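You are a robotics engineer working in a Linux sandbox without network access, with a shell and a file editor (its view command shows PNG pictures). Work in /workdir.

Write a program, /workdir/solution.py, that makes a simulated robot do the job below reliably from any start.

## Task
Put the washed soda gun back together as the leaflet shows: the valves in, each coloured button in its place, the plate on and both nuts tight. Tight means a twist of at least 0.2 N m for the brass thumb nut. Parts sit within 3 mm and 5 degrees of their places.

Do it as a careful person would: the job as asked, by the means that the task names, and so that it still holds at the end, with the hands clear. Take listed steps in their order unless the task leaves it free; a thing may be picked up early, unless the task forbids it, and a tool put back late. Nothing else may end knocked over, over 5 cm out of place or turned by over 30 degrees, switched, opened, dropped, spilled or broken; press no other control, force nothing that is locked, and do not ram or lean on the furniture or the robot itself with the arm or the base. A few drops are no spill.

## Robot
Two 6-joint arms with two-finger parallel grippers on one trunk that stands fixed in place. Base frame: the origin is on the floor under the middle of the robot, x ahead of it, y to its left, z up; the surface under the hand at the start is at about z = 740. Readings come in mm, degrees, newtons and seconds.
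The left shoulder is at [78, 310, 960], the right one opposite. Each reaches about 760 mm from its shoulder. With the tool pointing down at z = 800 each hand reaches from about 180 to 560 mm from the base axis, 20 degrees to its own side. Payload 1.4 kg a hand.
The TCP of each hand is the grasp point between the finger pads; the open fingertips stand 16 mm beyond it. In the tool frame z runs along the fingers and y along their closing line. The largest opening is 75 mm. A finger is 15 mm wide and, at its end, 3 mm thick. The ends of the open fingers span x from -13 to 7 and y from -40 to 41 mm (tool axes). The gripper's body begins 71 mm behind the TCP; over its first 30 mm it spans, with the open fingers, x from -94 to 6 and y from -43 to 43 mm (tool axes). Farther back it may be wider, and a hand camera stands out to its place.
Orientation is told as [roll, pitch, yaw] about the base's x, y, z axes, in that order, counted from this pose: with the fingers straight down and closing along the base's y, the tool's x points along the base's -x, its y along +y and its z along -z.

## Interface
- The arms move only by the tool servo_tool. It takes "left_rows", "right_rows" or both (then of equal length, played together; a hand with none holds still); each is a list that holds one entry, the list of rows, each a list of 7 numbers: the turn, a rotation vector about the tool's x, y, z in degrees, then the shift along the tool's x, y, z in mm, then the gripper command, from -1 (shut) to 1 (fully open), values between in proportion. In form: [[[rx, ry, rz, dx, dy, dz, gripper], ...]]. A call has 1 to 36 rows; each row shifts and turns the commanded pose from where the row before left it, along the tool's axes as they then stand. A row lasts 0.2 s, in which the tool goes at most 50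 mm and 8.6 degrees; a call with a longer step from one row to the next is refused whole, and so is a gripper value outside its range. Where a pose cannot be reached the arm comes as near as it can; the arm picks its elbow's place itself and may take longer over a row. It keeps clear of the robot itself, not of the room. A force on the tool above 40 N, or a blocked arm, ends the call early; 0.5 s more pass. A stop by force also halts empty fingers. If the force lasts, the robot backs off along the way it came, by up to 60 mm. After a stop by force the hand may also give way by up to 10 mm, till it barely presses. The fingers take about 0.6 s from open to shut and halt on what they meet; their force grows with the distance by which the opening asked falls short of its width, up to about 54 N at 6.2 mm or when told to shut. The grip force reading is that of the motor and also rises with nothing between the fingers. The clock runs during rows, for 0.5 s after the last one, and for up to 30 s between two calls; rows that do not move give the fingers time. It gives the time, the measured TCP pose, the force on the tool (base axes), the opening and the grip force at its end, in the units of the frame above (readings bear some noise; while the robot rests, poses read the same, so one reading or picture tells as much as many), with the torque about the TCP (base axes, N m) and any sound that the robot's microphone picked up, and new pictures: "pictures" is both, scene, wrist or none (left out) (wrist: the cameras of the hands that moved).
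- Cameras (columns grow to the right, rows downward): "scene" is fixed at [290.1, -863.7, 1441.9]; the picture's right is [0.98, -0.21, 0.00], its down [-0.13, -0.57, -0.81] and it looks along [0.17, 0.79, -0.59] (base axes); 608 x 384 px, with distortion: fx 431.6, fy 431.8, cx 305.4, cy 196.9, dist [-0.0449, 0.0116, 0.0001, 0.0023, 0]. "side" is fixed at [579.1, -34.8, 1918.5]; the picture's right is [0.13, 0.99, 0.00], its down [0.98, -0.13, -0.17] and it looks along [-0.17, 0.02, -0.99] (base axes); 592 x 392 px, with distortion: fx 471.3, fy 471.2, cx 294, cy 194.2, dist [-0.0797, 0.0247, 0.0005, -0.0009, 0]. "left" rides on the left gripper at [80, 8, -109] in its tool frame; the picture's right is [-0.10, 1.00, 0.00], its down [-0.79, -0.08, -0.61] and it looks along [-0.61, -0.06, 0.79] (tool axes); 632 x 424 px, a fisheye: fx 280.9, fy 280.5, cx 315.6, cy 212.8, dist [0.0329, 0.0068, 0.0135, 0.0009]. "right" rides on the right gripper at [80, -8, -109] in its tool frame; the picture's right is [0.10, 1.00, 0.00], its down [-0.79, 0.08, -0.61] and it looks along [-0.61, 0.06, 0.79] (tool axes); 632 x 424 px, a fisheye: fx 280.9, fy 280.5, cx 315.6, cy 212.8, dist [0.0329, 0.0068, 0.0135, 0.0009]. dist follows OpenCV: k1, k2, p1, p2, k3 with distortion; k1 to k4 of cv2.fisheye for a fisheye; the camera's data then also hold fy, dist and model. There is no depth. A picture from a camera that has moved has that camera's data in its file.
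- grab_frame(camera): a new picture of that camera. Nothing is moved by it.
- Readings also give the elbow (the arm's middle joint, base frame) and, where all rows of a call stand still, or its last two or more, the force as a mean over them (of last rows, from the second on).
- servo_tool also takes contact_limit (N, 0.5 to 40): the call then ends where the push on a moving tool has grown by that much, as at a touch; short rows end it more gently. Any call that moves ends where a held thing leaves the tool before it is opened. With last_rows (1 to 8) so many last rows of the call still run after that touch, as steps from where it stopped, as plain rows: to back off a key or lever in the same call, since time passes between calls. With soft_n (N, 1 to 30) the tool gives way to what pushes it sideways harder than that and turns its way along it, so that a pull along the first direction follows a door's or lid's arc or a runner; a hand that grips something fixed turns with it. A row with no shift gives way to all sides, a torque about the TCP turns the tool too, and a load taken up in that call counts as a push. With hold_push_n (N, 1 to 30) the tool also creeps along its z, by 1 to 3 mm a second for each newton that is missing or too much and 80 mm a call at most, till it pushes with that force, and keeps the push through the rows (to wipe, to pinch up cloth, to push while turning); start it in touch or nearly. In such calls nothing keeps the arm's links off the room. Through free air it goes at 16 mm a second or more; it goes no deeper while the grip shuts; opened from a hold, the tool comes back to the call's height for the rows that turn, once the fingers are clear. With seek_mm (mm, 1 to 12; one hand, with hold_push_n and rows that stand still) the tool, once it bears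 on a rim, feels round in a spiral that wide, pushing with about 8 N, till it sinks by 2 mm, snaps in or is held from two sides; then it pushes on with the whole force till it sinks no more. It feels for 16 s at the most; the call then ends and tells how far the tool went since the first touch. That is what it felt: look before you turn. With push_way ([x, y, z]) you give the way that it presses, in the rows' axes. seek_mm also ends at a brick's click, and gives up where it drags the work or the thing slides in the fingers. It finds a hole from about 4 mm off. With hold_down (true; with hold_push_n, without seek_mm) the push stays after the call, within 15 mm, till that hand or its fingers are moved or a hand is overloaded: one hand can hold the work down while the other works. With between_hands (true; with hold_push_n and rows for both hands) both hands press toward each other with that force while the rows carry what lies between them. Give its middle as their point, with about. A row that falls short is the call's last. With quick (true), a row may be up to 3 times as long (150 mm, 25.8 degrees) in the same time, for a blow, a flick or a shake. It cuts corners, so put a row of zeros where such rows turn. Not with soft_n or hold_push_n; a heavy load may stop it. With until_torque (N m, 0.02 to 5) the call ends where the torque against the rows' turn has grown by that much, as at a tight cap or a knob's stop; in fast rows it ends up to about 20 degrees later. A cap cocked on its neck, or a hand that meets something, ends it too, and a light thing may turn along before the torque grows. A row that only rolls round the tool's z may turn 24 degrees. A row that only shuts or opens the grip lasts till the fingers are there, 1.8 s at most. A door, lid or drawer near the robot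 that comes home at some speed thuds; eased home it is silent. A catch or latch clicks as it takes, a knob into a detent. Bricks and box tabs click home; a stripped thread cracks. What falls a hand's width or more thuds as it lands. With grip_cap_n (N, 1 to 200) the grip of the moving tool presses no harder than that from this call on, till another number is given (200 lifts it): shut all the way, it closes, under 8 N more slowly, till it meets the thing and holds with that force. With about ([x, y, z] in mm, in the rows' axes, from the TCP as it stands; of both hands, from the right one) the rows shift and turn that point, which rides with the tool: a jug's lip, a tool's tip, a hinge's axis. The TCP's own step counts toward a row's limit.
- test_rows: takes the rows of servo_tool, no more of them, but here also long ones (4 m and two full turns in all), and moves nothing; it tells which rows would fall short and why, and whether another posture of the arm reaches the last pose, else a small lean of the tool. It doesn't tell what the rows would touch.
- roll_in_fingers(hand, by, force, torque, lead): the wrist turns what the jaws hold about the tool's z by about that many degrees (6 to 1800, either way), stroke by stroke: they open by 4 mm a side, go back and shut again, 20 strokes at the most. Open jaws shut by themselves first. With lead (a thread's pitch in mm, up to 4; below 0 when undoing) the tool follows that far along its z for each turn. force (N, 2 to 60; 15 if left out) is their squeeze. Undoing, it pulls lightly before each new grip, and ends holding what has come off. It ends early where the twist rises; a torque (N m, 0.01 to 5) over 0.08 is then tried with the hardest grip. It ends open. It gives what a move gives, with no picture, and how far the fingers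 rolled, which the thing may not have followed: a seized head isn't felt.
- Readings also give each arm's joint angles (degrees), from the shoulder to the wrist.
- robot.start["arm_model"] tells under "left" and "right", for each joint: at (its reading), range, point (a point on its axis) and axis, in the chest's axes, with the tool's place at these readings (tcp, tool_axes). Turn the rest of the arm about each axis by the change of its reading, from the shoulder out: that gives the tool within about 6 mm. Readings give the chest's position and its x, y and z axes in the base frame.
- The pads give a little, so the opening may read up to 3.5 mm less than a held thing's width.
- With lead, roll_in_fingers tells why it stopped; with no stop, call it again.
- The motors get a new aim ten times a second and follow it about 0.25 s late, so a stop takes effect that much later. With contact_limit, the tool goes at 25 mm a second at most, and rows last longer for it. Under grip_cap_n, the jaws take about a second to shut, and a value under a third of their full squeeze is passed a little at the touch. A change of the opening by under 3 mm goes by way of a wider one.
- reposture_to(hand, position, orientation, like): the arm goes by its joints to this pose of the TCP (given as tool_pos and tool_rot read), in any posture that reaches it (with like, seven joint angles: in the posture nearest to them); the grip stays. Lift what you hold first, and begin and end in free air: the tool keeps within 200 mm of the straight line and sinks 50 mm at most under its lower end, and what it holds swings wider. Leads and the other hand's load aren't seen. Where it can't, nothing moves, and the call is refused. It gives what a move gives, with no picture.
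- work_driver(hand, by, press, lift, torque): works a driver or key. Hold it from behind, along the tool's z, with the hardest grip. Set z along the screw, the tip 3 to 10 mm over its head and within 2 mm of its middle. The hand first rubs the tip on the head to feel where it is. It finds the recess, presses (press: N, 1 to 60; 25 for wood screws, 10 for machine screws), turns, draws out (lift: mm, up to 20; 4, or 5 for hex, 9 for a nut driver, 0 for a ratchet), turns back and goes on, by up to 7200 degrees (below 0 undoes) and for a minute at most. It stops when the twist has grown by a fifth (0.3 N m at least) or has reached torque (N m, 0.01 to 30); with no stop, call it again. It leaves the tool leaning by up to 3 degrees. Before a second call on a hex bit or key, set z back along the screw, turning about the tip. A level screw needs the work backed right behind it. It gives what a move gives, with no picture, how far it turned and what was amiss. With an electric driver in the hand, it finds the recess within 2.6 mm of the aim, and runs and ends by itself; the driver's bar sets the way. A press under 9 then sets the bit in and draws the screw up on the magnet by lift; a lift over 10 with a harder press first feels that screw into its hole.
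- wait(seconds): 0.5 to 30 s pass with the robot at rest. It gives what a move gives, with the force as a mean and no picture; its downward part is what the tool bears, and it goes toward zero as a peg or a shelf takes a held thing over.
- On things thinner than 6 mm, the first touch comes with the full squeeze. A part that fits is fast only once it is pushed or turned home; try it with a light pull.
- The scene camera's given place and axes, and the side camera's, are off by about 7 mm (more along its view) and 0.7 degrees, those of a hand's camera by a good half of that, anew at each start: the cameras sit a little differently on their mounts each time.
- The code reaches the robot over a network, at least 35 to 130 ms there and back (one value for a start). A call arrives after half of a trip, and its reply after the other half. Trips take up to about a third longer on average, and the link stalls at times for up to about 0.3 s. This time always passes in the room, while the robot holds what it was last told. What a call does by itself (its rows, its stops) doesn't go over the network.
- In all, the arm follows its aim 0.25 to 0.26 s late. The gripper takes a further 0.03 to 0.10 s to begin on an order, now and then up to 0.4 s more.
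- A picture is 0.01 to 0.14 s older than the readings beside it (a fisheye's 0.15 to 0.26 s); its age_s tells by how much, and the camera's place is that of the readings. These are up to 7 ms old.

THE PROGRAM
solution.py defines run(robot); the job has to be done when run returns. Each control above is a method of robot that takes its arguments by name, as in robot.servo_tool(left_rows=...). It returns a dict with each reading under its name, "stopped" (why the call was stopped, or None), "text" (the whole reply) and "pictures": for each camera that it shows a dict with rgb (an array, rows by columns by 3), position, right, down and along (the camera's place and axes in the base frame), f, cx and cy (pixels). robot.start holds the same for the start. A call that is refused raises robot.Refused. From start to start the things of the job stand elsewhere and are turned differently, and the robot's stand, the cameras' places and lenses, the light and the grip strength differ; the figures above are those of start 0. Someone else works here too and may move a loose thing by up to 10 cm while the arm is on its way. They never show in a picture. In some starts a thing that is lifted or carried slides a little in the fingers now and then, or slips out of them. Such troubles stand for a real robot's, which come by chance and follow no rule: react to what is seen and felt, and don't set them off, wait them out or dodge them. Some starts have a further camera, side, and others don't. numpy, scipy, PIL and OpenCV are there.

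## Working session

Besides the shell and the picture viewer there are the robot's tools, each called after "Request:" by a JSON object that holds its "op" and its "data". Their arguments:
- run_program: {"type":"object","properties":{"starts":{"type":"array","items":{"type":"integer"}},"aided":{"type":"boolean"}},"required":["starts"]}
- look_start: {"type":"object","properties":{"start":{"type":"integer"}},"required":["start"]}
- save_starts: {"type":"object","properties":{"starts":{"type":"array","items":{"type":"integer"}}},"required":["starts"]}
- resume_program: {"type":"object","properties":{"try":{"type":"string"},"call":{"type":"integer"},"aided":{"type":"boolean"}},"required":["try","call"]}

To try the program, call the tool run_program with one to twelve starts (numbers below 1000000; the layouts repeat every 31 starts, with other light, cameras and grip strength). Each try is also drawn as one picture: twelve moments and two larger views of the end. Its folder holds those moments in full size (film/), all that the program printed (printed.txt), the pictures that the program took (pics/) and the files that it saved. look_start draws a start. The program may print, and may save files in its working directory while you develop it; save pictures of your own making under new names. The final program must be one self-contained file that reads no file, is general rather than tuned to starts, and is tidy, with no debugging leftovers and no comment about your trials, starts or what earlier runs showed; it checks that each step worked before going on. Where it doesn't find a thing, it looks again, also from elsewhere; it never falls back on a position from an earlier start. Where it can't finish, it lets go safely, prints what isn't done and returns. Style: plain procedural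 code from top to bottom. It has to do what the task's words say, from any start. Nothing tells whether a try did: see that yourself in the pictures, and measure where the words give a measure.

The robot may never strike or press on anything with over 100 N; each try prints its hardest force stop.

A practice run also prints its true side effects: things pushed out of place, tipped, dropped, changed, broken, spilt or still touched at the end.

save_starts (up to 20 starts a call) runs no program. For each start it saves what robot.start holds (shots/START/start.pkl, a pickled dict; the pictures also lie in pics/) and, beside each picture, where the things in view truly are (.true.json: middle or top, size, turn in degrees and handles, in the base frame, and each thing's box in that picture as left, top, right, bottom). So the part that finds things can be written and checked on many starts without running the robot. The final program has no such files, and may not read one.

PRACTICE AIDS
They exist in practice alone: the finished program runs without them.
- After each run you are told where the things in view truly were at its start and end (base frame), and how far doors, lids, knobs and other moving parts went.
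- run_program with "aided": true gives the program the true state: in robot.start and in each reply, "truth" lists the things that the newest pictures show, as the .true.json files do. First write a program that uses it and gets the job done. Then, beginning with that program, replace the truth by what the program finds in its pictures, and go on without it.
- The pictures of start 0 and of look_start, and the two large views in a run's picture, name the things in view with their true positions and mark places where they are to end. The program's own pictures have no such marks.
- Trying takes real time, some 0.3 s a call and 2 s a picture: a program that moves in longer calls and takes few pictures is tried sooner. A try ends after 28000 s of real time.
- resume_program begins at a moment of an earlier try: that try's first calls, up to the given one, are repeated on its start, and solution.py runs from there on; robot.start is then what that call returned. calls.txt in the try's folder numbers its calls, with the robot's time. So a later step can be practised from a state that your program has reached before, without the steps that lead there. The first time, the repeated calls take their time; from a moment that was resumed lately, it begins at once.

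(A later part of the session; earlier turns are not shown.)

```bash
cd /workdir; sed -n '381,$p' src/f_*.py
```

```text
    sight_gun(view)
    foot = SOLIDS[seat['kind']][0, 2] * Z
    off = place_on(job.held, foot) - place_on(seated(seat), foot)
    trace('off seat', off @ view['R'][:, :2], 'over entry', off[2] - SEATING[seat['kind']][1], 'tilt', angle_between(job.held['R'][:, 2], job.gun['R'][:, 2]), 'yaw', bearing(job.held['R'][:, 0] @ job.gun['R']))  #DEV
    return off, unit(job.held['p'] - view['eye'])


def tool_over(seat, R, height):
    """The tool's pose, near these axes, with the held part square over its seat by this much."""
    R = squared(R)
    p = place_on(seated(seat), height * Z) - R @ job.grip['p']
    if joints_at(job.grip['hand'], p + 10 * Z, R)[1] < 0.5 or angle_between(R[:, 2], -Z) > 42:
        raise Trouble('the %s sits badly in the fingers' % seat['kind'])
    return p, R


def press_home(seat, R):
    """Pushes the held part on, gently at first; tells whether it got to its seat, and where its foot is."""
    hand = job.grip['hand']
    for force in (3, 7):
        home, R = tool_over(seat, R, -1)
        home = home + job.lag[hand]
        path = line(hand, pose_of(hand)['p'] + job.lag[hand], home, R, 4)
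        follow(hand, path + [joints_for(hand, home, R, -push * Z) for push in (force / 2, force, force)])
        off, sight = off_seat(seat)
        aside, high = off @ unit(np.cross(sight, Z)), off @ unit(Z - sight * sight[2])
        trace('home', force, 'aside', aside, 'high', high, 'along', off @ sight)  #DEV
        if abs(aside) < 2 and -3.5 < high < (5 if job.held is job.plate else 1.6) and abs(off @ sight) < 8 and angle_between(job.held['R'][:, 2], job.gun['R'][:, 2]) < 6:
            return True, off, sight
    return False, off, sight


def approach(seat, R):
    """Brings the held part over its seat and fits both; the plate, which hides the gun from there, stops beside it first."""
    hand, (p, R) = job.grip['hand'], tool_over(seat, R, SEATING[seat['kind']][1] + 28)
    aside = R[:, 1] * 55 * (seat['kind'] == 'plate')
    view = travel(hand, max(p + aside, p - aside, key=lambda place: min(joints_at(hand, place, R)[1], 30)), R)
    sight_held(view, True)
    sight_gun(view)
    lower(hand, *tool_over(seat, R, SEATING[seat['kind']][1] + 8), 4)


def put_on(seat, R):
    """Slides the held part onto its seat, aiming anew by the pictures whenever it lands on the rim."""
    hand, part, depth = job.grip['hand'], job.held, SEATING[seat['kind']][1]
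    approach(seat, R)
    off, sight = off_seat(seat)
    for dither in (0, 0, 0, 0, 0.8, -0.8, 0, 0, 1.5, -1.5, 0, 0, 2.2, -2.2, 0):
        p, R = tool_over(seat, R, depth - 8)
        p = p + dither * unit(sight * [1, 1, 0])
        follow(hand, descent(hand, p, R, RISE + 5))
        trace('put', dither, 'arm miss', (p - pose_of(hand)['p']) @ about(Z, joints_of(hand)[0]))  #DEV
        learn_lag(hand, (p - pose_of(hand)['p']) * [1, 1, 0])
        off, sight = off_seat(seat)
        if off[2] < depth - 2:
            home, off, sight = press_home(seat, R)
            if home:
                return leave_on(seat)
        # On the rim the foot's height is known, and that tells how far from the camera a small part truly is.
        if abs(off[2] - depth) < 6.5 and part is not job.plate:
            part['p'] = part['p'] - 0.8 * sight * (off[2] - depth) / sight[2]
            note_grip(pose_of(hand))
        lift(hand, 8 + max(0, depth - off[2]), False)
        if part is job.plate:
            approach(seat, R)
    raise Trouble('the %s does not go on' % seat['kind'])


def leave_on(seat):
    """Lets the held part go on its seat and makes sure that it stays there."""
    part = job.held
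    part.update(seated(seat), seat=seat)
    job.gun['riders'].append(part)
    view = let_go(2.5 if part['kind'] == 'button' else 5)
    sight_gun(view)
    trace('seated', presence([view], part, seat), true_near(view, part['kind'], part['p']), true_near(view, 'gun', part['p']))  #DEV
    if presence([view], part, seat) < 0:
        raise Trouble('the %s does not show on its seat' % part['kind'])


def turn_round(hand, pivot, p, R, angles, rise=0):
    return [joints_for(hand, pivot + about(Z, a) @ (p - pivot) + rise * Z, about(Z, a) @ R) for a in angles]


def plan_strokes(nut):
    """The hand, lean and run of headings that turn a nut furthest in one stroke."""
    best, headings = (-np.inf,), np.arange(150, -151, -10.0)
    for hand in HANDS:
        for lean in (5, 10, 15, 20, 25, 30):
            R = attitude(headings, lean + 0 * headings)
            joints, room = joints_at(hand, nut['p'] + 5 * Z - R @ pad_point(np.array(lean), 9) + 15 * Z, R)
            fine = np.flatnonzero((room > 12) & (np.abs(joints[:, 5]) < 85))
            for run in np.split(fine, np.flatnonzero(np.diff(fine) > 1) + 1):
                if len(run) > 2 and len(run) - lean / 5 > best[0]:
                    best = len(run) - lean / 5, hand, lean, headings[run]
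    if len(best) == 1:
        raise Trouble('the nut is out of reach')
    return best[1:]


def stroke(hand, nut, p, R, sweep):
    """Turns the gripped nut clockwise, in smaller steps once the thread may run out; tells how far, and if it is tight."""
    done, twist = 0, 0
    while done < sweep and twist < TIGHT:
        step = min(sweep - done, 5 if twist > TIGHT / 2 else 10 if nut['turned'] + done > THREAD - 200 else 40)
        follow(hand, turn_round(hand, nut['p'], p, R, -np.linspace(done, done + step, 2 + int(step / 7))[1:]))
        done, twist = done + step, job.reply[hand + '_moment'][2]
        if job.reply[hand + '_width'] < 20:
            raise Trouble('the fingers have slipped off the nut')
    trace('stroke', done, 'turned', nut['turned'] + done, 'twist', twist)  #DEV
    return done, twist >= TIGHT


def screw_down(seat):
    """Turns a nut down stroke by stroke, till it holds against a twist well over the one that is asked for."""
    nut = part_on(seat)
    hand, lean, headings = plan_strokes(nut)
    R = attitude(headings[0], lean)
    trace('strokes', hand, lean, headings[[0, -1]])  #DEV
    sight_gun(travel(hand, nut['p'] + 50 * Z, R, 38))
    while nut.setdefault('turned', 0) < 2 * THREAD:
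        nut['p'] = seated(seat)['p'] - min(nut['turned'], THREAD) / 360 * Z
        p = nut['p'] + 5 * Z - R @ pad_point(np.array(lean), 9)
        lower(hand, p, R, 2.5, 20)
        shut_on(hand, 25)
        done, held_fast = stroke(hand, nut, p, R, headings[0] - headings[-1])
        nut['turned'] += done
        # A stop before the thread can have run out counts only if the next stroke meets it at once as well.
        nut['tight'], nut['stopped'] = held_fast and (nut['turned'] > THREAD - 250 or nut.get('stopped') and done <= 40), held_fast
        follow(hand, [joints_of(hand)])
        set_opening(hand, 38)
        if nut['tight']:
            view = lift(hand, 40)
            trace('tight', true_near(view, 'nut', nut['p']))  #DEV
            return
        follow(hand, turn_round(hand, nut['p'], p, R, np.arange(-done, 0, 15), 20))
    raise Trouble('the nut does not get tight')


def pull(hand, p, R, pad, stud, shift):
    """Draws the gripped stud along in short, gentle pulls.

    Feet that hang over the board's edge would take the board along. There the gun is walked like a
    cupboard: tipped to one side while it is slack, then drawn on so that the raised foot lands on the board.
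    """
    way, far = unit(shift), 0
    centres, axes = (values[:, 0] for values in trailed(stud, flat(way)[None]))
    for step in range(int(length(shift) / 9) + 6):
        k, ahead = int(np.clip(far / 10, 0, 24)), min(far + 28, length(shift) + 12)
        sway = (-1) ** step * int(climbing(centres, axes)[k])
        axis = np.array([axes[k].real, axes[k].imag, 0])
        side, tipped = sway * np.cross(axis, Z), about(axis, 6 * sway) @ R
        slack = [joints_for(hand, p + (far + 4) * way + 12 * side, tipped, 4 * Z + 8 * side, pad)] * 5 * abs(sway)
        taut = joints_for(hand, p + ahead * way + 12 * side, tipped, 13 * Z + 4 * way + 2 * side, pad)
        slack and (follow(hand, np.linspace(commanded(hand), slack[0], 5)[1:]), trace('slack', (pose_of(hand)['p'] - p) @ np.array([way, np.cross(axis, Z), Z]).T, 'roll', turn_of(pose_of(hand)['R'] @ R.T) @ axis))  #DEV
        follow(hand, slack[:1] + list(np.linspace(slack[0] if slack else commanded(hand), taut, 6)[1:]))
        far = (pose_of(hand)['p'] - p) @ way
        trace('pull', sway, (pose_of(hand)['p'] - p) @ np.array([way, np.cross(axis, Z), Z]).T, 'roll', turn_of(pose_of(hand)['R'] @ R.T) @ axis, 'F', job.reply[hand + '_contact_force'] @ np.array([way, np.cross(axis, Z), Z]).T, 'over', overhang(centres, axes)[k].round())  #DEV
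        if far > length(shift) - 8:
            break


def drag_gun(stud, shift):
    """Eases the gun up by a stud, within the hand's payload, and draws it along the table."""
    _, hand, (heading, lean) = grips_on_stud(stud, shift)
    R, pad = attitude(heading, lean), pad_point(lean, STUD_HOLD[1])
    sight_gun(travel(hand, place_on(job.gun, STUDS[stud] + STUD_HOLD[0] * Z) - R @ pad + 35 * Z, R, 22))
    p = place_on(job.gun, STUDS[stud] + STUD_HOLD[0] * Z) - R @ pad
    lower(hand, p, R, 2)
    shut_on(hand, STUD_HOLD[2])
    pull(hand, p, R, pad, stud, shift)
    here = np.r_[pose_of(hand)['p'][:2], p[2]]
    trace('dragged', here - p, 'of', shift)  #DEV
    follow(hand, [joints_for(hand, here, R, share * 13 * Z, pad) for share in np.linspace(1, 0, 8)])
    here = pose_of(hand)['p']
    follow(hand, [joints_for(hand, here, R)] * 2)
    set_opening(hand, 26)
    axis = trailed(stud, flat(unit(here - p))[None])[1][min(24, round(length(here - p) / 10)), 0]
    axes = about(Z, np.angle(axis, deg=True))
    shift_thing(job.gun, (here + R @ pad - axes @ STUDS[stud] - job.gun['p']) * [1, 1, 0], axes @ job.gun['R'].T)
    view = lift(hand, 40)
    trace('gun guess', job.gun['p'], bearing(job.gun['R'][:, 0]), true_near(view, 'gun', p), true_near(view, 'board', p))  #DEV
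    refind_gun()


# ---------------------------------------------------------------- the job

def make_room():
    """Draws the gun to where both hands can work on it and it bars no part, first moving what is in its way."""
    for _ in range(16):
        plan = plan_drag()
        if not plan:
            return
        stud, shift, poses, in_the_way = plan
        if all(relay(part, poses) for part in in_the_way):
            job.drags += 1
            drag_gun(stud, shift)


def fit(seat):
    """Puts a part on its seat; a part that lies or is far off is first stood up nearby."""
    for _ in range(7):
        if not parts_for(seat):
            raise Trouble('the %s is not in sight' % seat['kind'])
        part = min(parts_for(seat), key=lambda part: from_shoulders(part['p']).min() + 3 * tilt_of(part))
        _, grip, R = plan_seating(part, seat)
        grip and trace('FIT', seat['name'].replace(' ', '_'), part['p'], grip['hand'], grip['heading'], grip['lean'])  #DEV
        if not grip:
            relay(part)
        elif take(part, grip):
            return put_on(seat, R)
    raise Trouble('the %s does not come to stand within reach' % seat['kind'])


def get_clear():
    """Lets go of what is not to be carried, raises the hand that moved last and sets down what it holds."""
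    hand = job.hand
    if job.held and job.reply[hand + '_width'] < 4:
        if job.held is job.plate:
            job.plate.update(p=np.r_[pose_of(hand)['p'][:2], BOARD + 2.5])
            job.loose.append(job.plate)
        job.held = job.grip = None
    if not job.held and job.width[hand] == 0:
        set_opening(hand, job.reply[hand + '_width'] + 12)
    if pose_of(hand)['p'][2] < GUN_TOP + 70:
        lift(hand, 35, False)
    if job.held:
        set_down()


def covered(seat):
    """Tells whether what has been put on since keeps the part on this seat in its place."""
    later = [part['seat'] for part in job.gun['riders'] if SEAT_ORDER.index(part['kind']) > SEAT_ORDER.index(seat['kind'])]
    return part_on(seat).get('tight') or any(one['kind'] != 'button' or (one['place'] == seat['place']).all() for one in later)


def review_seats(views):
    """Corrects what is taken to be on the gun: a part may have come off, and one thought lost may be on after all."""
    for seat in SEATS:
        part = part_on(seat)
        if part and not covered(seat) and presence(views, part, seat) < 0:
            trace('OFF', seat['name'])  #DEV
            job.gun['riders'] = [one for one in job.gun['riders'] if one is not part]
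            job.loose += [part] * (part is job.plate)
    seat = next((seat for seat in SEATS if not part_on(seat)), None)
    if seat and presence(views, seated(seat), seat) > (0.1 if seat['kind'] == 'plate' else 0.25):
        trace('ADOPT', seat['name'])  #DEV
        part = job.plate if seat['kind'] == 'plate' else {}
        part.update(seated(seat), seat=seat)
        job.gun['riders'].append(part)
        job.loose = [one for one in job.loose if length(one['p'] - part['p']) > 8]


def recover():
    """After trouble, finds anew whatever may have moved round the hand and the last part, and then all that still lacks."""
    places = np.array([pose_of(job.hand)['p'], job.focus]) * [1, 1, 0] + (BOARD + 10) * Z
    get_clear()
    review_seats(refind_gun())
    if loose('plate') and length((job.plate['p'] - places)[:, :2]).min() < 170:
        refind_plate()
    job.loose, views = [part for part in job.loose if part is job.plate or length((part['p'] - places)[:, :2]).min() > 110], []
    for place, radius, count in ((places[0], 150, 4), (places[1], 150, 4), (places[0], EVERYWHERE, 10)):
        if lacking():
            look_round(views, [place], place, radius, count)
            find_parts(views, place, radius)


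def steps_left():
    """What is still to be done, in the leaflet's order: name, step and seat."""
    steps = []
    for seat in SEATS:
        steps += [(seat['name'], fit, seat)] * (not part_on(seat))
        if seat['kind'] == 'nut' and not (part_on(seat) or {}).get('tight'):
            steps.append(('tightening ' + seat['name'], screw_down, seat))
    return steps


def work():
    """Does step after step; after trouble it puts things in order and tries again."""
    troubles, surveyed, orderly = [], False, False
    while steps_left():
        name = steps_left()[0][0] if surveyed else 'looking the table over'
        try:
            if not orderly:
                (recover if surveyed else survey)()
                surveyed = True
                make_room()
                orderly = True
                continue
            name, step, seat = steps_left()[0]
            trace('STEP', name)  #DEV
            step(seat)
        except Trouble as trouble:
            print('%s: %s' % (name, trouble))
            troubles, orderly = troubles + [name], False
            if troubles.count(name) == ATTEMPTS:
                return


def run(robot):
    begin(robot)
    work()
    for step in (get_clear, lambda: park('left'), lambda: park('right')):
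        try:
            step()
        except Trouble as trouble:
            print('while clearing the hands: %s' % trouble)
    print('not done: ' + ', '.join(step[0] for step in steps_left()) if steps_left() else 'done')
```

```bash
cd /workdir; cat src/b_*.py
```

```text
# ---------------------------------------------------------------- pictures

def new_view(hand, reply):
    picture = reply['pictures'][hand]
    view = dict(hand=hand, joints=read_joints(reply, hand), play=np.zeros(6), width=reply[hand + '_width'],
                rgb=picture['rgb'], focal=np.array([picture['f'], picture['fy']]),
                centre=np.array([picture['cx'], picture['cy']]), lens=np.array(picture['dist']))
    usual = np.median(picture['rgb'][:300:4, 80:-80:4], axis=(0, 1)) + 10
    view['level'], view['balance'] = usual.mean(), (usual.mean() / usual).astype(np.float32)
    aim(view)
    view['area'] = open_area(view, 7)
    return view


def aim(view):
    """Sets a view's hand and camera by the calibration as it stands."""
    hand = view['hand']
    view['p'], view['R'] = tool_pose(hand, view['joints'] + joint_errors(hand, view['joints']) + view['play'])
    view['eye'], view['axes'] = place_on(view, job.mount[hand]['p']), view['R'] @ job.mount[hand]['R']


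def lens_bend(view, angle):
    k, square = view['lens'], angle * angle
    return 1 + square * (k[0] + square * (k[1] + square * (k[2] + square * k[3])))


def project(view, points):
    local = (points - view['eye']) @ view['axes']
    off = np.hypot(local[..., 0], local[..., 1]) + 1e-9
    angle = np.arctan2(off, local[..., 2])
    return local[..., :2] * (angle * lens_bend(view, angle) / off)[..., None] * view['focal'] + view['centre']


def sample(image, pixels):
    flat = np.zeros((-(-pixels[..., 0].size // 1000) * 1000 + 1000, 2), np.float32)
    flat[:pixels[..., 0].size] = pixels.reshape(-1, 2)
    found = cv2.remap(image, flat.reshape(-1, 1000, 2), None, cv2.INTER_LINEAR)
    return found.reshape(len(flat), -1)[:pixels[..., 0].size].reshape(pixels.shape[:-1] + image.shape[2:])


def smoothed(view, blur=0.6):
    return cv2.GaussianBlur(view['rgb'] * view['balance'], (0, 0), blur)


def finger_corners(width, side):
    z, back, inner, outer = FINGER.T
    return np.vstack([np.c_[x, side * (width / 2 + y), z] for x in (FINGER_FRONT + 0 * z, back) for y in (inner, outer)])


def open_area(view, margin=3):
    """Mask of the pixels that show neither the hand nor the rim of the lens."""
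    mask = np.zeros(view['rgb'].shape[:2], np.uint8)
    cv2.circle(mask, tuple(int(c) for c in view['centre']), int(1.1 * view['focal'][0]), 1, -1)
    palm = np.array([(x, y, z) for x in (-94, 8) for y in (-40, 0, 40) for z in (-66, -95)], float)
    for corners in (palm, finger_corners(view['width'], 1), finger_corners(view['width'], -1)):
        for part in (corners[corners[:, 2] >= -20], corners[corners[:, 2] <= -20]):
            if len(part):
                cv2.fillConvexPoly(mask, cv2.convexHull(project(view, place_on(view, part)).round().astype(np.int32)), 0)
    return cv2.erode(mask, np.ones((2 * margin + 1,) * 2, np.uint8), borderValue=0)


def in_sight(view, area, points, things):
    seen = np.ones(len(points), bool) if area is None else sample(area, project(view, points)) > 0
    sight = unit(points - view['eye'])
    for thing in things:
        middle = thing['p'] - view['eye']
        near = seen & (middle @ middle - np.maximum(sight @ middle, 0) ** 2 < RADIUS[thing['kind']] ** 2)
        if near.any():
            seen[near] = ~hidden_by(thing, points[near], view['eye'])
    return seen


# ---------------------------------------------------------------- the edges that things show
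# An edge point is a row: place, direction, weight, shade. Seen from outside, the picture is
# brighter to the left of the direction for shade 1 and darker for -1; 0 leaves it open.

def polyline(corners, step, weight=1.0, shade=0):
    rows = []
    for a, b in zip(corners, corners[1:]):
        a, b = np.array(a, float), np.array(b, float)
        count = max(1, round(length(b - a) / step))
        rows += [np.r_[a + (b - a) * (k + 0.5) / count, unit(b - a), weight, shade] for k in range(count)]
    return np.array(rows)


def rim(middle, radius, step, weight=1.0, shade=0):
    count = max(8, int(2 * np.pi * radius / step))
    angle, zero = np.arange(count) * 2 * np.pi / count, np.zeros(count)
    cos, sin = np.cos(angle), np.sin(angle)
    return np.c_[middle + radius * np.c_[cos, sin, zero], -sin, cos, zero, zero + weight, zero + shade]


def top_outline(solid, step, weight=1.0, shade=0):
    x, y, _, z, half_x, half_y, radius = solid
    corners = [(x + sx * (half_x - radius) + radius * np.cos(a), y + sy * (half_y - radius) + radius * np.sin(a), z)
               for k, (sx, sy) in enumerate([(1, 1), (-1, 1), (-1, -1), (1, -1)]) for a in (k + np.arange(3) / 2) * np.pi / 2]
    return polyline(corners + corners[:1], step, weight, shade)


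def flanks(solid, eye, step, weight):
    """The two sides of a round prism as they are seen from the eye."""
    x, y, bottom, top, radius = solid[:5]
    side = unit(np.array([y - eye[1], eye[0] - x, 0])) * radius
    steep = max(0.2, length(unit(eye - [x, y, top])[:2]))
    heights = np.arange(bottom + 0.7, top - 0.5, step / steep)
    return np.vstack([np.c_[[x, y, 0] + s * side + np.outer(heights, Z), np.tile(np.r_[Z, weight, 0], (len(heights), 1))]
                      for s in (-1, 1)])


def fixed_edges():
    side = [(x, -y, 0) for x, y in GUN_SIDE] + [(x, y, 0) for x, y in GUN_SIDE[::-1]]
    edges = {kind: [rim(z * Z, r, 1.3, weight) for r, z, weight in rims] for kind, rims in RIMS.items()}
    edges['plate'] = ([rim(p + 2.5 * Z, 9.15, 3) for p in PORTS] + [rim(p + 2.5 * Z, 3.5, 2) for p in STUDS]
                      + [top_outline(SOLIDS['plate'][0], 4, 0.5)])
    edges['board'] = ([top_outline(SOLIDS['board'][0], 8, 0.7, 1), top_outline(SOLIDS['board'][1], 8, 0.3, 1)]
                      + [rim(p, 4.5, 3, 1, -1) for p in RACK_HOLES])
    edges['port'] = [rim(0 * Z, 4.3, 2, 1, -1), rim(0 * Z, 6.25, 2.5, 1, 1)]
    edges['gun'] = [rows + np.r_[p, [0] * 5] for p in PORTS for rows in edges['port']] + [polyline(side + side[:1], 5, 0.3, -1)]
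    ends = np.vstack([polyline(side + side[:1], 2, 1, -1), top_outline(SOLIDS['gun'][2], 3)])
    edges['gun ends'] = [ends[np.abs(ends[:, 0]) > 90]]
    edges['leaflet'] = [top_outline(SOLIDS['leaflet'][0], 10)]
    return {kind: np.vstack(rows) for kind, rows in edges.items()}


EDGES = fixed_edges()


def edges_of(thing, view):
    """Edge points of a thing and of what is seated on it, in the base frame."""
    kind, eye = thing['kind'], (view['eye'] - thing['p']) @ thing['R']
    if kind == 'fingers':
        rows = []
        for side in (1, -1):
            front, outer, back, _ = finger_corners(view['width'], side).reshape(4, -1, 3)
            rows.append(polyline([*outer[3:], front[-1]], 1.5, 1, -side))
            if view['width'] > 30:
                rows.append(polyline([front[-1], *back[:2:-1]], 1.5, 0.5, -side))
        rows = np.vstack(rows)
        rows[:, :3] -= job.mount[view['hand']]['p']
    else:
        round_ones = SOLIDS[kind] if kind in RIMS else SOLIDS[kind][6:8] if kind == 'gun' else []
        rows = np.vstack([EDGES[kind]] + [flanks(solid, eye, 1.3, 1.3) for solid in round_ones if solid[3] - solid[2] > 3])
    rows = np.c_[place_on(thing, rows[:, :3]), rows[:, 3:6] @ thing['R'].T, rows[:, 6:]]
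    return np.vstack([rows] + [edges_of(rider, view) for rider in thing['riders']])


def in_picture(view, rows):
    """Pixels of edge points, and their normals, which point to the left of the edge."""
    pixels = project(view, rows[..., :3])
    along = unit(project(view, rows[..., :3] + 0.05 * rows[..., 3:6]) - pixels)
    return pixels, np.stack([along[..., 1], -along[..., 0]], -1)


def tint_of(kind, coarse):
    """The mix of colours in which a thing's shaded edges stand out; from afar the board is told by its blue alone."""
    return np.array([0.58] * 3 if kind != 'board' else [-1, 0, 1] if coarse else [-0.6, 0.2, 0.8], np.float32)


def nearest_edges(image, pixels, normals, shade, tint, reach):
    """How far along its normal each point is from an edge of the picture, and how clear that edge is."""
    steps = np.arange(-np.ceil(reach) - 2, np.ceil(reach) + 3)
    along = normals[:, ::-1] * [1, -1]
    strip = sample(image, pixels[:, None] + steps[:, None] * normals[:, None] + np.multiply.outer([-1, 0, 1], along)[:, :, None])
    slope = (strip[:, :, 2:] - strip[:, :, :-2]).mean(0) / 2
    askew = length(strip[2, :, 1:-1] - strip[0, :, 1:-1]) / 2
    strength = np.where(shade[:, None] == 0, length(slope), np.maximum(shade[:, None] * (slope @ tint), 0))
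    clear = (strength ** 2 / (strength ** 2 + 2 * askew ** 2 + 20))[:, 1:-1]
    before, here, after = strength[:, :-2], strength[:, 1:-1], strength[:, 2:]
    offset = steps[2:-2] + np.clip(0.5 * (before - after) / np.minimum(before - 2 * here + after, -1e-6), -0.5, 0.5)
    merit = (here >= before) * (here >= after) * clear * here ** 0.3 * np.exp(-0.7 * (offset / reach) ** 2)
    best = np.arange(len(pixels)), merit.argmax(1)
    return offset[best], clear[best] * (merit[best] > 0)


def camera_motion(view):
    """How the camera shifts and turns for one degree of each joint."""
    columns = []
    for step in np.eye(6) * 0.01:
        moved = dict(view, play=view['play'] + step)
        aim(moved)
        columns.append(np.r_[moved['eye'] - view['eye'], turn_of(moved['axes'] @ view['axes'].T)] / 0.01)
    return np.array(columns).T


def adjust(views, things, doubts, reaches, others=(), calibrate=False, axes=np.eye(3)):
    """Moves things till their edges lie on those of the pictures; returns for each the share that does.

    doubts tells how far each thing may be off, as three shifts along and three turns about the axes.
    With calibrate, the arms' errors and each view's joint play are found along with them.
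    """
    doubt, moved = list(np.broadcast_to(doubts, (len(things), 6))), [np.zeros(6)] * len(things)
    hands = sorted({view['hand'] for view in views})
    if calibrate:
        doubt += ARM_DOUBT * len(hands) + [[0.1, 0.1, 0.1, 0.15, 0.15, 0.15]] * len(views)
        moved += [row for hand in hands for row in job.errors[hand]] + [view['play'] for view in views]
    stiff, moved = np.ravel(doubt) ** -2.0, np.ravel(moved)
    blockers = [one for thing in [*things, *others] for one in [thing] + thing['riders'] if one['kind'] in SOLIDS]
    sights = []
    for i, view in enumerate(views):
        area = open_area(view, 2) if blockers else np.ones(view['rgb'].shape[:2], np.uint8)
        for k, thing in enumerate(things):
            rows = edges_of(thing, view)
            rows = rows[in_sight(view, area, rows[:, :3], blockers)]
            rows[:, 6] *= np.minimum(1, 170 / length(rows[:, :3] - view['eye']))
            if len(rows):
                sights.append((i, k, (rows[:, :3] - thing['p']) @ thing['R'], rows[:, 3:6] @ thing['R'], rows[:, 6:]))
    motions = [camera_motion(view) for view in views] if calibrate else None
    for reach in reaches:
        normal_matrix, pull = np.diag(stiff), -stiff * moved
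        matched, offered, shown = np.zeros(len(things)), np.zeros(len(things)), None
        for i, k, local, way, rest in sights:
            view, thing = views[i], things[k]
            if shown != i:
                shown, image = i, smoothed(view, max(0.6, reach / 10))
            points = place_on(thing, local)
            pixels, normals = in_picture(view, np.c_[points, way @ thing['R'].T])
            miss, clear = nearest_edges(image, pixels, normals, rest[:, 1], tint_of(thing['kind'], reach > 8), reach)
            slope = ((project(view, points + 0.01 * np.eye(3)[:, None]) - pixels) * normals).sum(-1).T / 0.01
            jacobian, blocks = np.c_[slope @ axes, np.radians(np.cross(points - thing['p'], slope)) @ axes], [k]
            if calibrate:
                by_joint = -np.c_[slope, np.radians(np.cross(points - view['eye'], slope))] @ motions[i]
                by_stance = -np.c_[slope, np.radians(np.cross(points - SHOULDER[view['hand']], slope))]
                jacobian, arm = np.c_[jacobian, by_joint, by_stance, by_joint], len(things) + 2 * hands.index(view['hand'])
                blocks += [arm, arm + 1, len(things) + 2 * len(hands) + i]
            weight = rest[:, 0] * clear / (1 + (miss / (0.4 * reach)) ** 2) / max(1.2, 0.8 * reach) ** 2
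            index = np.ravel(6 * np.array(blocks)[:, None] + np.arange(6))
            normal_matrix[np.ix_(index, index)] += jacobian.T @ (jacobian * weight[:, None])
            pull[index] += jacobian.T @ (weight * miss)
            matched[k] += rest[:, 0] @ (clear * np.exp(-0.5 * miss ** 2))
            offered[k] += rest[:, 0].sum()
        step = np.linalg.solve(normal_matrix, pull)
        moved = moved + step
        for thing, change in zip(things, step.reshape(-1, 6)):
            shift_thing(thing, axes @ change[:3], turn(axes @ change[3:]))
        if calibrate:
            found = moved.reshape(-1, 6)[len(things):]
            job.errors.update(zip(hands, found[:2 * len(hands)].reshape(-1, 2, 6)))
            for view, play in zip(views, found[2 * len(hands):]):
                view['play'] = play
                aim(view)
    return matched / (offered + 3)


def find_mount(hand, views):
    """Corrects the camera's place on the hand by where its pictures show the fingers."""
    mount = job.mount[hand]
    fingers = new_thing('fingers', mount['p'], np.eye(3))
    adjust([dict(view, eye=mount['p'], axes=mount['R']) for view in views], [fingers],
           [4, 4, 4, 0.3, 0.3, 0.3], (20, 14, 9, 6, 4, 3, 2, 1.5, 1.5))
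    job.mount[hand] = dict(p=mount['p'] + (mount['p'] - fingers['p']) @ fingers['R'], R=fingers['R'].T @ mount['R'])
    for view in views:
        aim(view)


def locate(kind, views, height, cell):
    """Searches the whole table for a flat thing whose top is at this height; it may come out end for end."""
    xs, ys = [start + cell * np.arange(cv2.getOptimalDFTSize(int(span / cell))) for start, span in ((80, 760), (-560, 1120))]
    grid = np.stack([*np.meshgrid(xs, ys), np.full((len(ys), len(xs)), height)], -1)
    rows = EDGES[kind]
    power = 1 if rows[:, 7].any() else 2
    field, count = 0, 0.3
    for view in views:
        pixels = project(view, grid)
        weight = cv2.erode(sample(open_area(view), pixels), np.ones((5, 5), np.uint8))
        weight = weight * np.minimum(1, 300 / length(grid - view['eye'])) ** 2
        plan = cv2.GaussianBlur(sample(smoothed(view, cell / 3) @ tint_of(kind, True), pixels), (0, 0), 0.8)
        slope = cv2.Sobel(plan, -1, 1, 0) + 1j * cv2.Sobel(plan, -1, 0, 1)
        field, count = field + weight * (slope / np.sqrt(np.abs(slope) ** 2 + 40 ** 2)) ** power, count + weight
    spectrum = fft2((field / count).astype(np.complex64))
    best = -np.inf, None
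    for yaw in np.arange(-180, 0, 1.2 * cell if kind != 'board' else 2):
        R = about(Z, yaw)
        column, row = np.rint(rows[:, :3] @ R.T / cell)[:, :2].astype(int).T
        left = 1j * (rows[:, 3:6] @ R.T @ [1, 1j, 0])
        pattern = np.zeros(spectrum.shape, np.complex64)
        np.add.at(pattern, (row, column), (left * rows[:, 7] if power == 1 else left ** 2) * rows[:, 6])
        scores = ifft2(spectrum * fft2(pattern).conj()).real
        if scores.max() > best[0]:
            best = scores.max(), new_thing(kind, grid.reshape(-1, 3)[scores.argmax()] - SOLIDS[kind][0, 3] * Z, R)
    return best[1]


def find_board(hand, views):
    """Finds the board together with the arm's errors, trying several guesses of the wrist's."""
    best = 0, None
    for flex, side in ((0, 0), (4, 0), (-4, 0), (0, 4), (0, -4), (7, 0), (-7, 0)):
        job.errors[hand] = np.array([[0, 0, 0, flex, side, 0], np.zeros(6)])
        for view in views:
            view['play'] = np.zeros(6)
            aim(view)
        board = locate('board', views, BOARD, 8)
        adjust(views, [board], [30, 30, 0.1, 0.05, 0.05, 8], (30, 25, 20, 14, 10), calibrate=True)
        share = adjust(views, [board], [30, 30, 0.1, 0.05, 0.05, 8], (7, 5, 4, 3, 2), calibrate=True)[0]
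        if share > best[0]:
            best = share, board, job.errors[hand], [view['play'] for view in views]
        if share > 0.55:
            break
    share, board, job.errors[hand], plays = best
    for view, play in zip(views, plays):
        view['play'] = play
        aim(view)
    return board, share
```

```bash
cd /workdir; cat src/c_*.py; cat dev/ed.py; cat dev/p3.py; cat dev/mock.py; nproc
```

```text
# ---------------------------------------------------------------- finding the small parts

NEEDED = {'valve': 6, 'button': 6, 'nut': 2}
LYING_TILT = {'valve': 84, 'button': 96, 'nut': 90}
# Heights on a valve that are bright, black, bright, black and bright: it wears two O-rings.
VALVE_BANDS = [-11.5, -8.7, -5.2, -1.6, 1.5]
SURE, FAINT = 0.5, 0.27


def find_leaflet(views):
    """Fits the leaflet, which stands behind the board's right half and leans back."""
    guesses = [new_thing('leaflet', place_on(job.board, [x, 270, 120]), job.board['R'] @ about(X, 61)) for x in (265, 310, 355, 400)]
    shares = [adjust(views, [one], [40, 40, 2, 2, 2, 8], (28, 20, 12, 7, 4, 2.5), [job.gun])[0] for one in guesses]
    return guesses[int(np.argmax(shares))]


def study(view):
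    """Adds to a view the maps by which small parts are told: edge directions, corners, colour and dark lines."""
    rgb = smoothed(view)
    image = np.sqrt(rgb + 10) * 16
    slope = cv2.Scharr(image, -1, 1, 0) / 32 + 1j * cv2.Scharr(image, -1, 0, 1) / 32
    direction, energy = (slope ** 2).sum(2), (np.abs(slope) ** 2).sum(2)
    maps = np.dstack([direction.real, direction.imag, energy]).astype(np.float32)
    wide = cv2.GaussianBlur(maps, (0, 0), 3.5)
    corner = np.log1p(np.maximum(0.47 * wide[..., 2] - length(wide[..., :2]) / 2, 0) / 6)
    vivid = np.clip((1 - (rgb.min(2) + 12) / (rgb.max(2) + 12) - 0.25) / 0.2, 0, 1)
    grey = view['rgb'].mean(2, np.float32) + 25
    dark = np.clip(2.5 - 2.5 * grey / cv2.morphologyEx(grey, cv2.MORPH_CLOSE, np.ones((5, 5), np.uint8)), 0, 1)
    area = open_area(view)[..., None]
    direction = np.dstack([maps[..., :2] / (maps[..., 2:] + 30) * area, area])
    return dict(view, area=view['area'].copy(), direction=direction, corner=corner, vivid=vivid, dark=dark)


def blot_out(views, thing):
    """Takes a thing that is known out of studied views, so that it cannot pass for another."""
    for view in views:
        outline = cv2.convexHull(project(view, edges_of(thing, view)[:, :3]).clip(-999, 1999).round().astype(np.int32))
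        for name, margin in (('direction', 2), ('area', 5)):
            cv2.fillConvexPoly(view[name], outline, 0)
            cv2.polylines(view[name], [outline], True, 0, 2 * margin + 1)


def part_at(kind, spot, axis, ground):
    return new_thing(kind, [spot[0], spot[1], ground + resting_height(kind, axis)], swing(Z, axis))


def axes_at(tilt, step):
    return about(Z, np.arange(0, 360, step)) @ about(Y, tilt) @ Z


def tilt_of(part):
    return angle_between(part['R'][:, 2], Z)


def inner_points(part):
    """Points inside a part, wide enough apart to tell the colour of most of its picture."""
    return place_on(part, [(0.5 * solid[4] * x, 0.5 * solid[4] * y, z) for solid in SOLIDS[part['kind']]
                           for z in np.arange(solid[2] + 2.5, solid[3] - 2, 3.5) for x, y in ((1, 0), (0, 1), (-1, 0), (0, -1))])


def likeness(view, part, shifts, others):
    """How well a view shows the part at each of these shifts from its place, and what share of it is in sight.

    Edges of one direction alone count for little, for any straight line has those.
    """
    rows = edges_of(part, view)
    rows = rows[~hidden_by(part, rows[:, :3], view['eye'])]
    weights = rows[:, 6] / rows[:, 6].sum() * in_sight(view, None, rows[:, :3], others)
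    pixels, normals = in_picture(view, rows)
    moves = (project(view, part['p'] + shifts) - project(view, part['p']))[..., None, :]
    wanted = np.c_[normals[:, 0] ** 2 - normals[:, 1] ** 2, 2 * normals[:, 0] * normals[:, 1]]
    found = sample(view['direction'], pixels + moves)
    agreement, seen = (found[..., 0] * wanted[:, 0] + found[..., 1] * wanted[:, 1]) * weights, found[..., 2] @ weights
    score = agreement.sum(-1) - 0.6 * length(agreement @ (wanted - weights @ wanted / (weights.sum() + 1e-6)))
    vivid = sample(view['vivid'], project(view, inner_points(part)) + moves).mean(-1)
    if part['kind'] != 'valve':
        return score - 0.3 * seen * (1 - vivid), seen
    front = bearing((view['eye'] - part['p']) @ part['R'])
    arcs = place_on(part, 4.25 * about(Z, front + np.arange(-40, 41, 20)) @ X + np.multiply.outer(VALVE_BANDS, Z)[:, None])
    low, ring, between, upper, high = np.moveaxis(sample(view['dark'], project(view, arcs) + moves[..., None, :]).mean(-1), -1, 0)
    return score + seen * (0.25 * np.maximum(ring + upper - between - np.maximum(low, high), 0) - 0.3 * vivid), seen


def best_match(views, guesses, span, step, others=(), plane=(X, Y)):
    """The best of these guesses, shifted in the plane to where it scores highest; several views may differ a little."""
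    steps = np.arange(-span, span + 0.01, step)
    shifts, best = np.stack(np.meshgrid(steps, steps), -1) @ plane, None
    slack = np.arange(-round(3 / step), round(3 / step) + 1) * step
    for part in guesses:
        total, count = 0, 0.05
        for view in views:
            score, seen = likeness(view, part, shifts, others)
            if len(views) > 1:
                score = grey_dilation(score, structure=-0.008 * np.add.outer(slack ** 2, slack ** 2))
            near = min(1, 200 / length(part['p'] - view['eye'])) ** 3
            total, count = total + near * score, count + near * (0.75 * seen + 0.25)
        scores = total / count
        if not best or scores.max() > best['score']:
            best = dict(part, p=part['p'] + shifts.reshape(-1, 3)[scores.argmax()], score=scores.max())
    return best


def polish(views, part, others):
    """Fits a part that rests on something closely to the first view, and scores it anew in all."""
    part = best_match(views[:1], [part], 3, 0.75, others)
    loose = 0.2 if abs(tilt_of(part) - 90) > 85 else 4
    adjust(views[:1], [part], [2.5, 2.5, 0.4 + loose / 8, loose / 2, loose / 2, 10], (2.5, 2, 1.5), others)
    return dict(part, score=best_match(views, [part], 1.5 * len(views), 0.75, others)['score'])


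def could_rest(part):
    """Tells whether a part in this pose would stand or lie on something, or lean between two things."""
    points = place_on(part, EDGES[part['kind']][:, :3])
    gaps = np.array([points[:, 2].min() - TABLE] + [distance_to(thing, points).min() for thing in (job.board, job.plate, job.gun)])
    steady = np.abs(tilt_of(part) - np.array([0, 180, LYING_TILT[part['kind']], 64 * (part['kind'] == 'nut')])).min() < 12
    return gaps.min() > -4 and (gaps < 3).sum() >= (1 if steady else 2)


def identify(views, spot, toppled):
    """The small part that explains the pictures of this spot best, either on end or, if asked, toppled as well."""
    others = [thing for thing in (job.board, job.gun, job.plate) if distance_to(thing, spot + 3 * Z) < 90]
    grounds = np.unique(ground_at(spot + 16 * np.vstack([axes_at(90, 90), Z])).round())
    found = [best_match(views, [part_at(kind, spot, axis, ground)], 13.5, 1.5, others)
             for kind in NEEDED for axis in (Z, -Z)[:1 + (kind != 'valve')] for ground in grounds]
    if toppled:
        vivid = np.mean([sample(cv2.blur(view['vivid'], (7, 7)), project(view, spot[None] - 3 * Z)) for view in views])
        for kind in ['valve'] * bool(vivid < 0.6) + ['button', 'nut'] * bool(vivid > 0.15):
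            rings = [(axes_at(LYING_TILT[kind], 15), ground) for ground in grounds]
            rings += [(axes_at(tilt, 30), grounds[0]) for tilt in (35, 62, 120) if len(grounds) > 1 or kind == 'nut']
            found += [best_match(views, [part_at(kind, spot, axis, ground) for axis in axes], 12, 1.5, others) for axes, ground in rings]
    found = [polish(views, part, others) for part in sorted(found, key=lambda part: -part['score'])[:4] if part['score'] > FAINT / 2]
    for part in found:
        part['score'] -= 0.03 * (tilt_of(part) > 10) + 0.2 * (not could_rest(part)) + 0.05 * (distance_to(job.gun, part['p']) < 16)
    return max(found, key=lambda part: part['score'], default=None)


def sight_weights(view, points):
    """How well a view shows each of these points: 0 if hidden, 1 from close by."""
    seen = in_sight(view, view['area'], points, [job.gun, job.leaflet])
    return seen * np.minimum(1, 200 / length(points - view['eye'])) ** 2


def clearest(views, point):
    """Up to three views that show a point well, from sides as different as may be."""
    weights = np.array([sight_weights(view, point + [Z, -7 * Z]).mean() for view in views])
    sights, chosen = np.array([point - view['eye'] for view in views]), []
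    while len(chosen) < 3 and weights.max() > 0.15:
        chosen.append(weights.argmax())
        weights = weights * (1 - 0.6 * np.exp(-(angle_between(sights, sights[chosen[-1]]) / 25) ** 2))
        weights[chosen] = 0
    return [views[k] for k in chosen]


def table_grid(cell, ceiling=30):
    """Points 10 mm over the table and all on it that is under the ceiling, as far round the board as a part may get."""
    xs, ys = np.meshgrid(np.arange(-480, 480, cell), np.arange(-200, 330, cell))
    points = place_on(job.board, np.stack([xs, ys, 0 * xs + ceiling], -1))
    points[..., 2] = ground_at(points) + 10
    return points


def may_hold_part(points):
    """Rules out the gun, the plate, the leaflet, the rack and what is beyond the table's edge."""
    local = (points - job.board['p']) @ job.board['R']
    rack = (np.abs(local[..., :2] - SOLIDS['board'][1, :2]) < SOLIDS['board'][1, 4:6] - 2).all(-1)
    apart = np.min([distance_to(thing, points) for thing in (job.plate, job.gun, job.leaflet)], axis=0)
    return ~rack & (local[..., 1] > -197) & (apart > 5)


def likely_spots(views, centre, radius, ceiling=30):
    """Places round a centre where all studied views that see them show something small, the clearest first."""
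    grid = table_grid(3.0, ceiling)
    coarse, total, count = grid[::2, ::2], 0, 0.15
    for view in views:
        weight = cv2.resize(sight_weights(view, coarse.reshape(-1, 3)).reshape(coarse.shape[:2]), grid.shape[1::-1])
        total, count = total + weight * sample(view['corner'], project(view, grid)), count + weight
    vote = (total / count * may_hold_part(grid) * (length((grid - centre)[..., :2]) < radius)).astype(np.float32)
    peaks = (vote == cv2.dilate(vote, np.ones((5, 5), np.uint8))) & (vote > 1.3) & (grid[..., 2] > BOARD + ceiling - 50)
    return list(grid[peaks][np.argsort(-vote[peaks])][:40])


def colour_of(views, part):
    """A button's colour, as logarithms: red over green, green over blue, and brightness against the table."""
    found = []
    for view in views:
        rgb = sample(view['rgb'], project(view, inner_points(part))) * view['balance'] + 8
        rgb = np.log(np.median(rgb[np.argsort(rgb.min(1) / rgb.max(1))[:len(rgb) * 2 // 3]], axis=0))
        found.append([rgb[0] - rgb[1], rgb[1] - rgb[2], rgb.max() - np.log(view['level'])])
    return np.median(found, axis=0)


def lacking():
    known = [part['kind'] for part in job.loose + job.gun['riders']]
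    return [kind for kind, count in NEEDED.items() if known.count(kind) < count]


def gather(views, centre, radius, least, ceiling=30):
    """Adds to the loose parts those that these views show round a place; returns the spots that stay unexplained."""
    views, spots = [study(view) for view in views], []
    for thing in job.loose + job.gun['riders']:
        blot_out(views, thing)
    for toppled, enough in ((False, SURE), (True, least)):
        found, spots = [], likely_spots(views, centre, radius, ceiling) if lacking() else []
        for spot in spots:
            seen_from = clearest(views, spot)
            part = seen_from and all(distance_to(part, spot) > 5 for part in job.loose) and identify(seen_from, spot, toppled)
            part and trace('spot', toppled, spot.round(), len(seen_from), part['kind'], part['p'].round(), round(tilt_of(part)), part['score'])  #DEV
            if part and part['score'] > enough:
                found.append((dict(part, hue=colour_of(seen_from, part)), seen_from))
        for part, seen_from in sorted(found, key=lambda pair: -pair[0]['score']):
            if (part['kind'] in lacking() and all(length(part['p'] - one['p']) > 12 for one in job.loose + job.gun['riders'])
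                    and best_match(seen_from, [part], 3, 0.75, [job.board, job.gun])['score'] > enough - 0.03):
                trace('FOUND', part['kind'], part['p'], 'tilt', tilt_of(part), bearing(part['R'][:, 2]), part['score'], part['hue'])  #DEV
                job.loose.append(part)
                blot_out(views, part)
    return [spot for spot in spots if all(distance_to(part, spot) > 10 for part in job.loose)]
def sub(f,a,b,n=1):
    f='/workdir/src/'+[x for x in __import__('os').listdir('/workdir/src') if x.startswith(f)][0]
    s=open(f).read(); assert s.count(a)>=1,(f,a); assert n==0 or s.count(a)==n,(f,a,s.count(a)); open(f,'w').write(s.replace(a,b))
def put(f,name,text):
    "replace the top-level function name by text"
    import re
    f='/workdir/src/'+[x for x in __import__('os').listdir('/workdir/src') if x.startswith(f)][0]
    s=open(f).read(); a=s.index('\ndef %s('%name)+1; m=re.search(r'\n\n\n(?=\S)',s[a:]); b=a+m.start() if m else len(s)-1
    open(f,'w').write(s[:a]+text.strip('\n')+s[b:] if text else s[:a]+s[b+3:])
from p2 import *
def w2(s):
    reset(pickle.load(open("/workdir/shots/0/start.pkl","rb"))); world(s); job.drags=0
    job.wall = new_thing('wall', place_on(job.board, -790 * X), job.board['R'])
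def sim_relay(part,shunned=()):
    grip=plan_relay(part,shunned)
    if not grip: return None
    spots=free_spots(part,shunned)
    cost,R,place=min((way_to_set_down(grip,part,up,*spots) for up in (True,False)),key=lambda w:w[0])
    ax=R@grip['axis']; up=angle_between(ax,Z)<25
    if part is job.plate: part.update(p=place,R=about(Z,bearing(R[:,0])))
    else: part.update(part_at(part['kind'],place,Z if up else about(Z,bearing(ax))@about(Y,LYING_TILT[part['kind']])@Z,ground_at(place)))
    return True
if __name__=='__main__':
  for s in [int(a) for a in sys.argv[1:] if a!='-v'] or range(31):
    w2(s); t0=time.time(); relays=0; drags=[]; fails=[]; leans=[]
    for k in range(5):
        d=plan_drag()
        if not d: break
        stud,shift,poses,blockers=d
        for part in blockers:
            relays+=1
            if not sim_relay(part,poses): fails.append(('blocker',part['kind'],part['p'].round()))
        job.gun=poses[0]; job.drags+=1; drags.append((stud,int(length(shift)),len(blockers)))
    for seat in SEATS:
            C=loose(seat['kind'])
            if not C: continue
            part=min(C,key=lambda p:from_shoulders(p['p']).min()+3*tilt_of(p))
            for i in range(5):
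                cost,grip,R=plan_seating(part,seat)
                if grip: leans.append('%s%d'%(grip['hand'][0],grip['lean'])+('!%d'%cost if cost>6 else '')); break
                relays+=1
                if not sim_relay(part): break
            if not grip: fails.append((seat['kind'],part['p'].round().tolist(),round(tilt_of(part)),round(bearing(part['R'][:,2]))))
            forget(part); part.update(seated(seat),seat=seat); job.gun['riders'].append(part)
    print(s,'%.0fs'%(time.time()-t0),'drags',drags,'gun',job.gun['p'][:2].round(),round(bearing(job.gun['R'][:,0])),'relays',relays,' '.join(leans),'FAIL' if fails else '',*fails,flush=True)
from p3 import *
class Mock:
    class Refused(Exception): pass
    def __init__(s):
        s.pose={h:arm_pose(job.command[h]) for h in HANDS}; s.w={h:8 for h in HANDS}; s.t=0
    def reply(s):
        r=dict(stopped=None,clock=s.t)
        for h in HANDS:
            p,R=s.pose[h]; r[h+'_tool_pos']=p+SHOULDER[h]; r[h+'_tool_rot']=Rotation.from_matrix(R@FINGERS_DOWN).as_euler('xyz',degrees=True)
            r[h+'_width']=s.w[h]; r[h+'_contact_force']=np.zeros(3); r[h+'_moment']=np.zeros(3); r[h+'_joint angles']=[0]*7
        return r
    def servo_tool(s,pictures=None,**k):
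        (key,(rows,)),=k.items(); h=key[:-5]; p,R=s.pose[h]
        for r in rows:
            assert length(r[3:6])<=50 and length(r[:3])<=8.6
            p,R=p+R@r[3:6],R@turn(r[:3]); s.w[h]=max(5,(r[6]+1)*37.5); s.t+=.2
        s.t+=.5; s.pose[h]=p,R; return s.reply()
def said(hand,goal,rows,stopped): trace('  .',hand,rows,tool_pose(hand,goal)[0].round(1),goal.round(1))
def start_at(hand,p,R):
    job.command={h:PARKED[h].copy() for h in HANDS}; job.command[hand]=joints_for(hand,p,R); job.width={h:0 for h in HANDS}
    job.lag={h:np.zeros(3) for h in HANDS}; job.robot=Mock(); job.reply=job.robot.reply()
import h as _h; _h.said=said
if __name__=='__main__':
    w2(int(sys.argv[1])); stud,shift,poses,_=plan_drag(); _, hand, (heading, lean) = grips_on_stud(stud, shift)
    R, pad = attitude(heading, lean), pad_point(lean, STUD_HOLD[1]); p = place_on(job.gun, STUDS[stud] + STUD_HOLD[0] * Z) - R @ pad
    print(p,heading,lean,shift); start_at(hand,p,R); pull(hand,p,R,pad,stud,shift)
2
```

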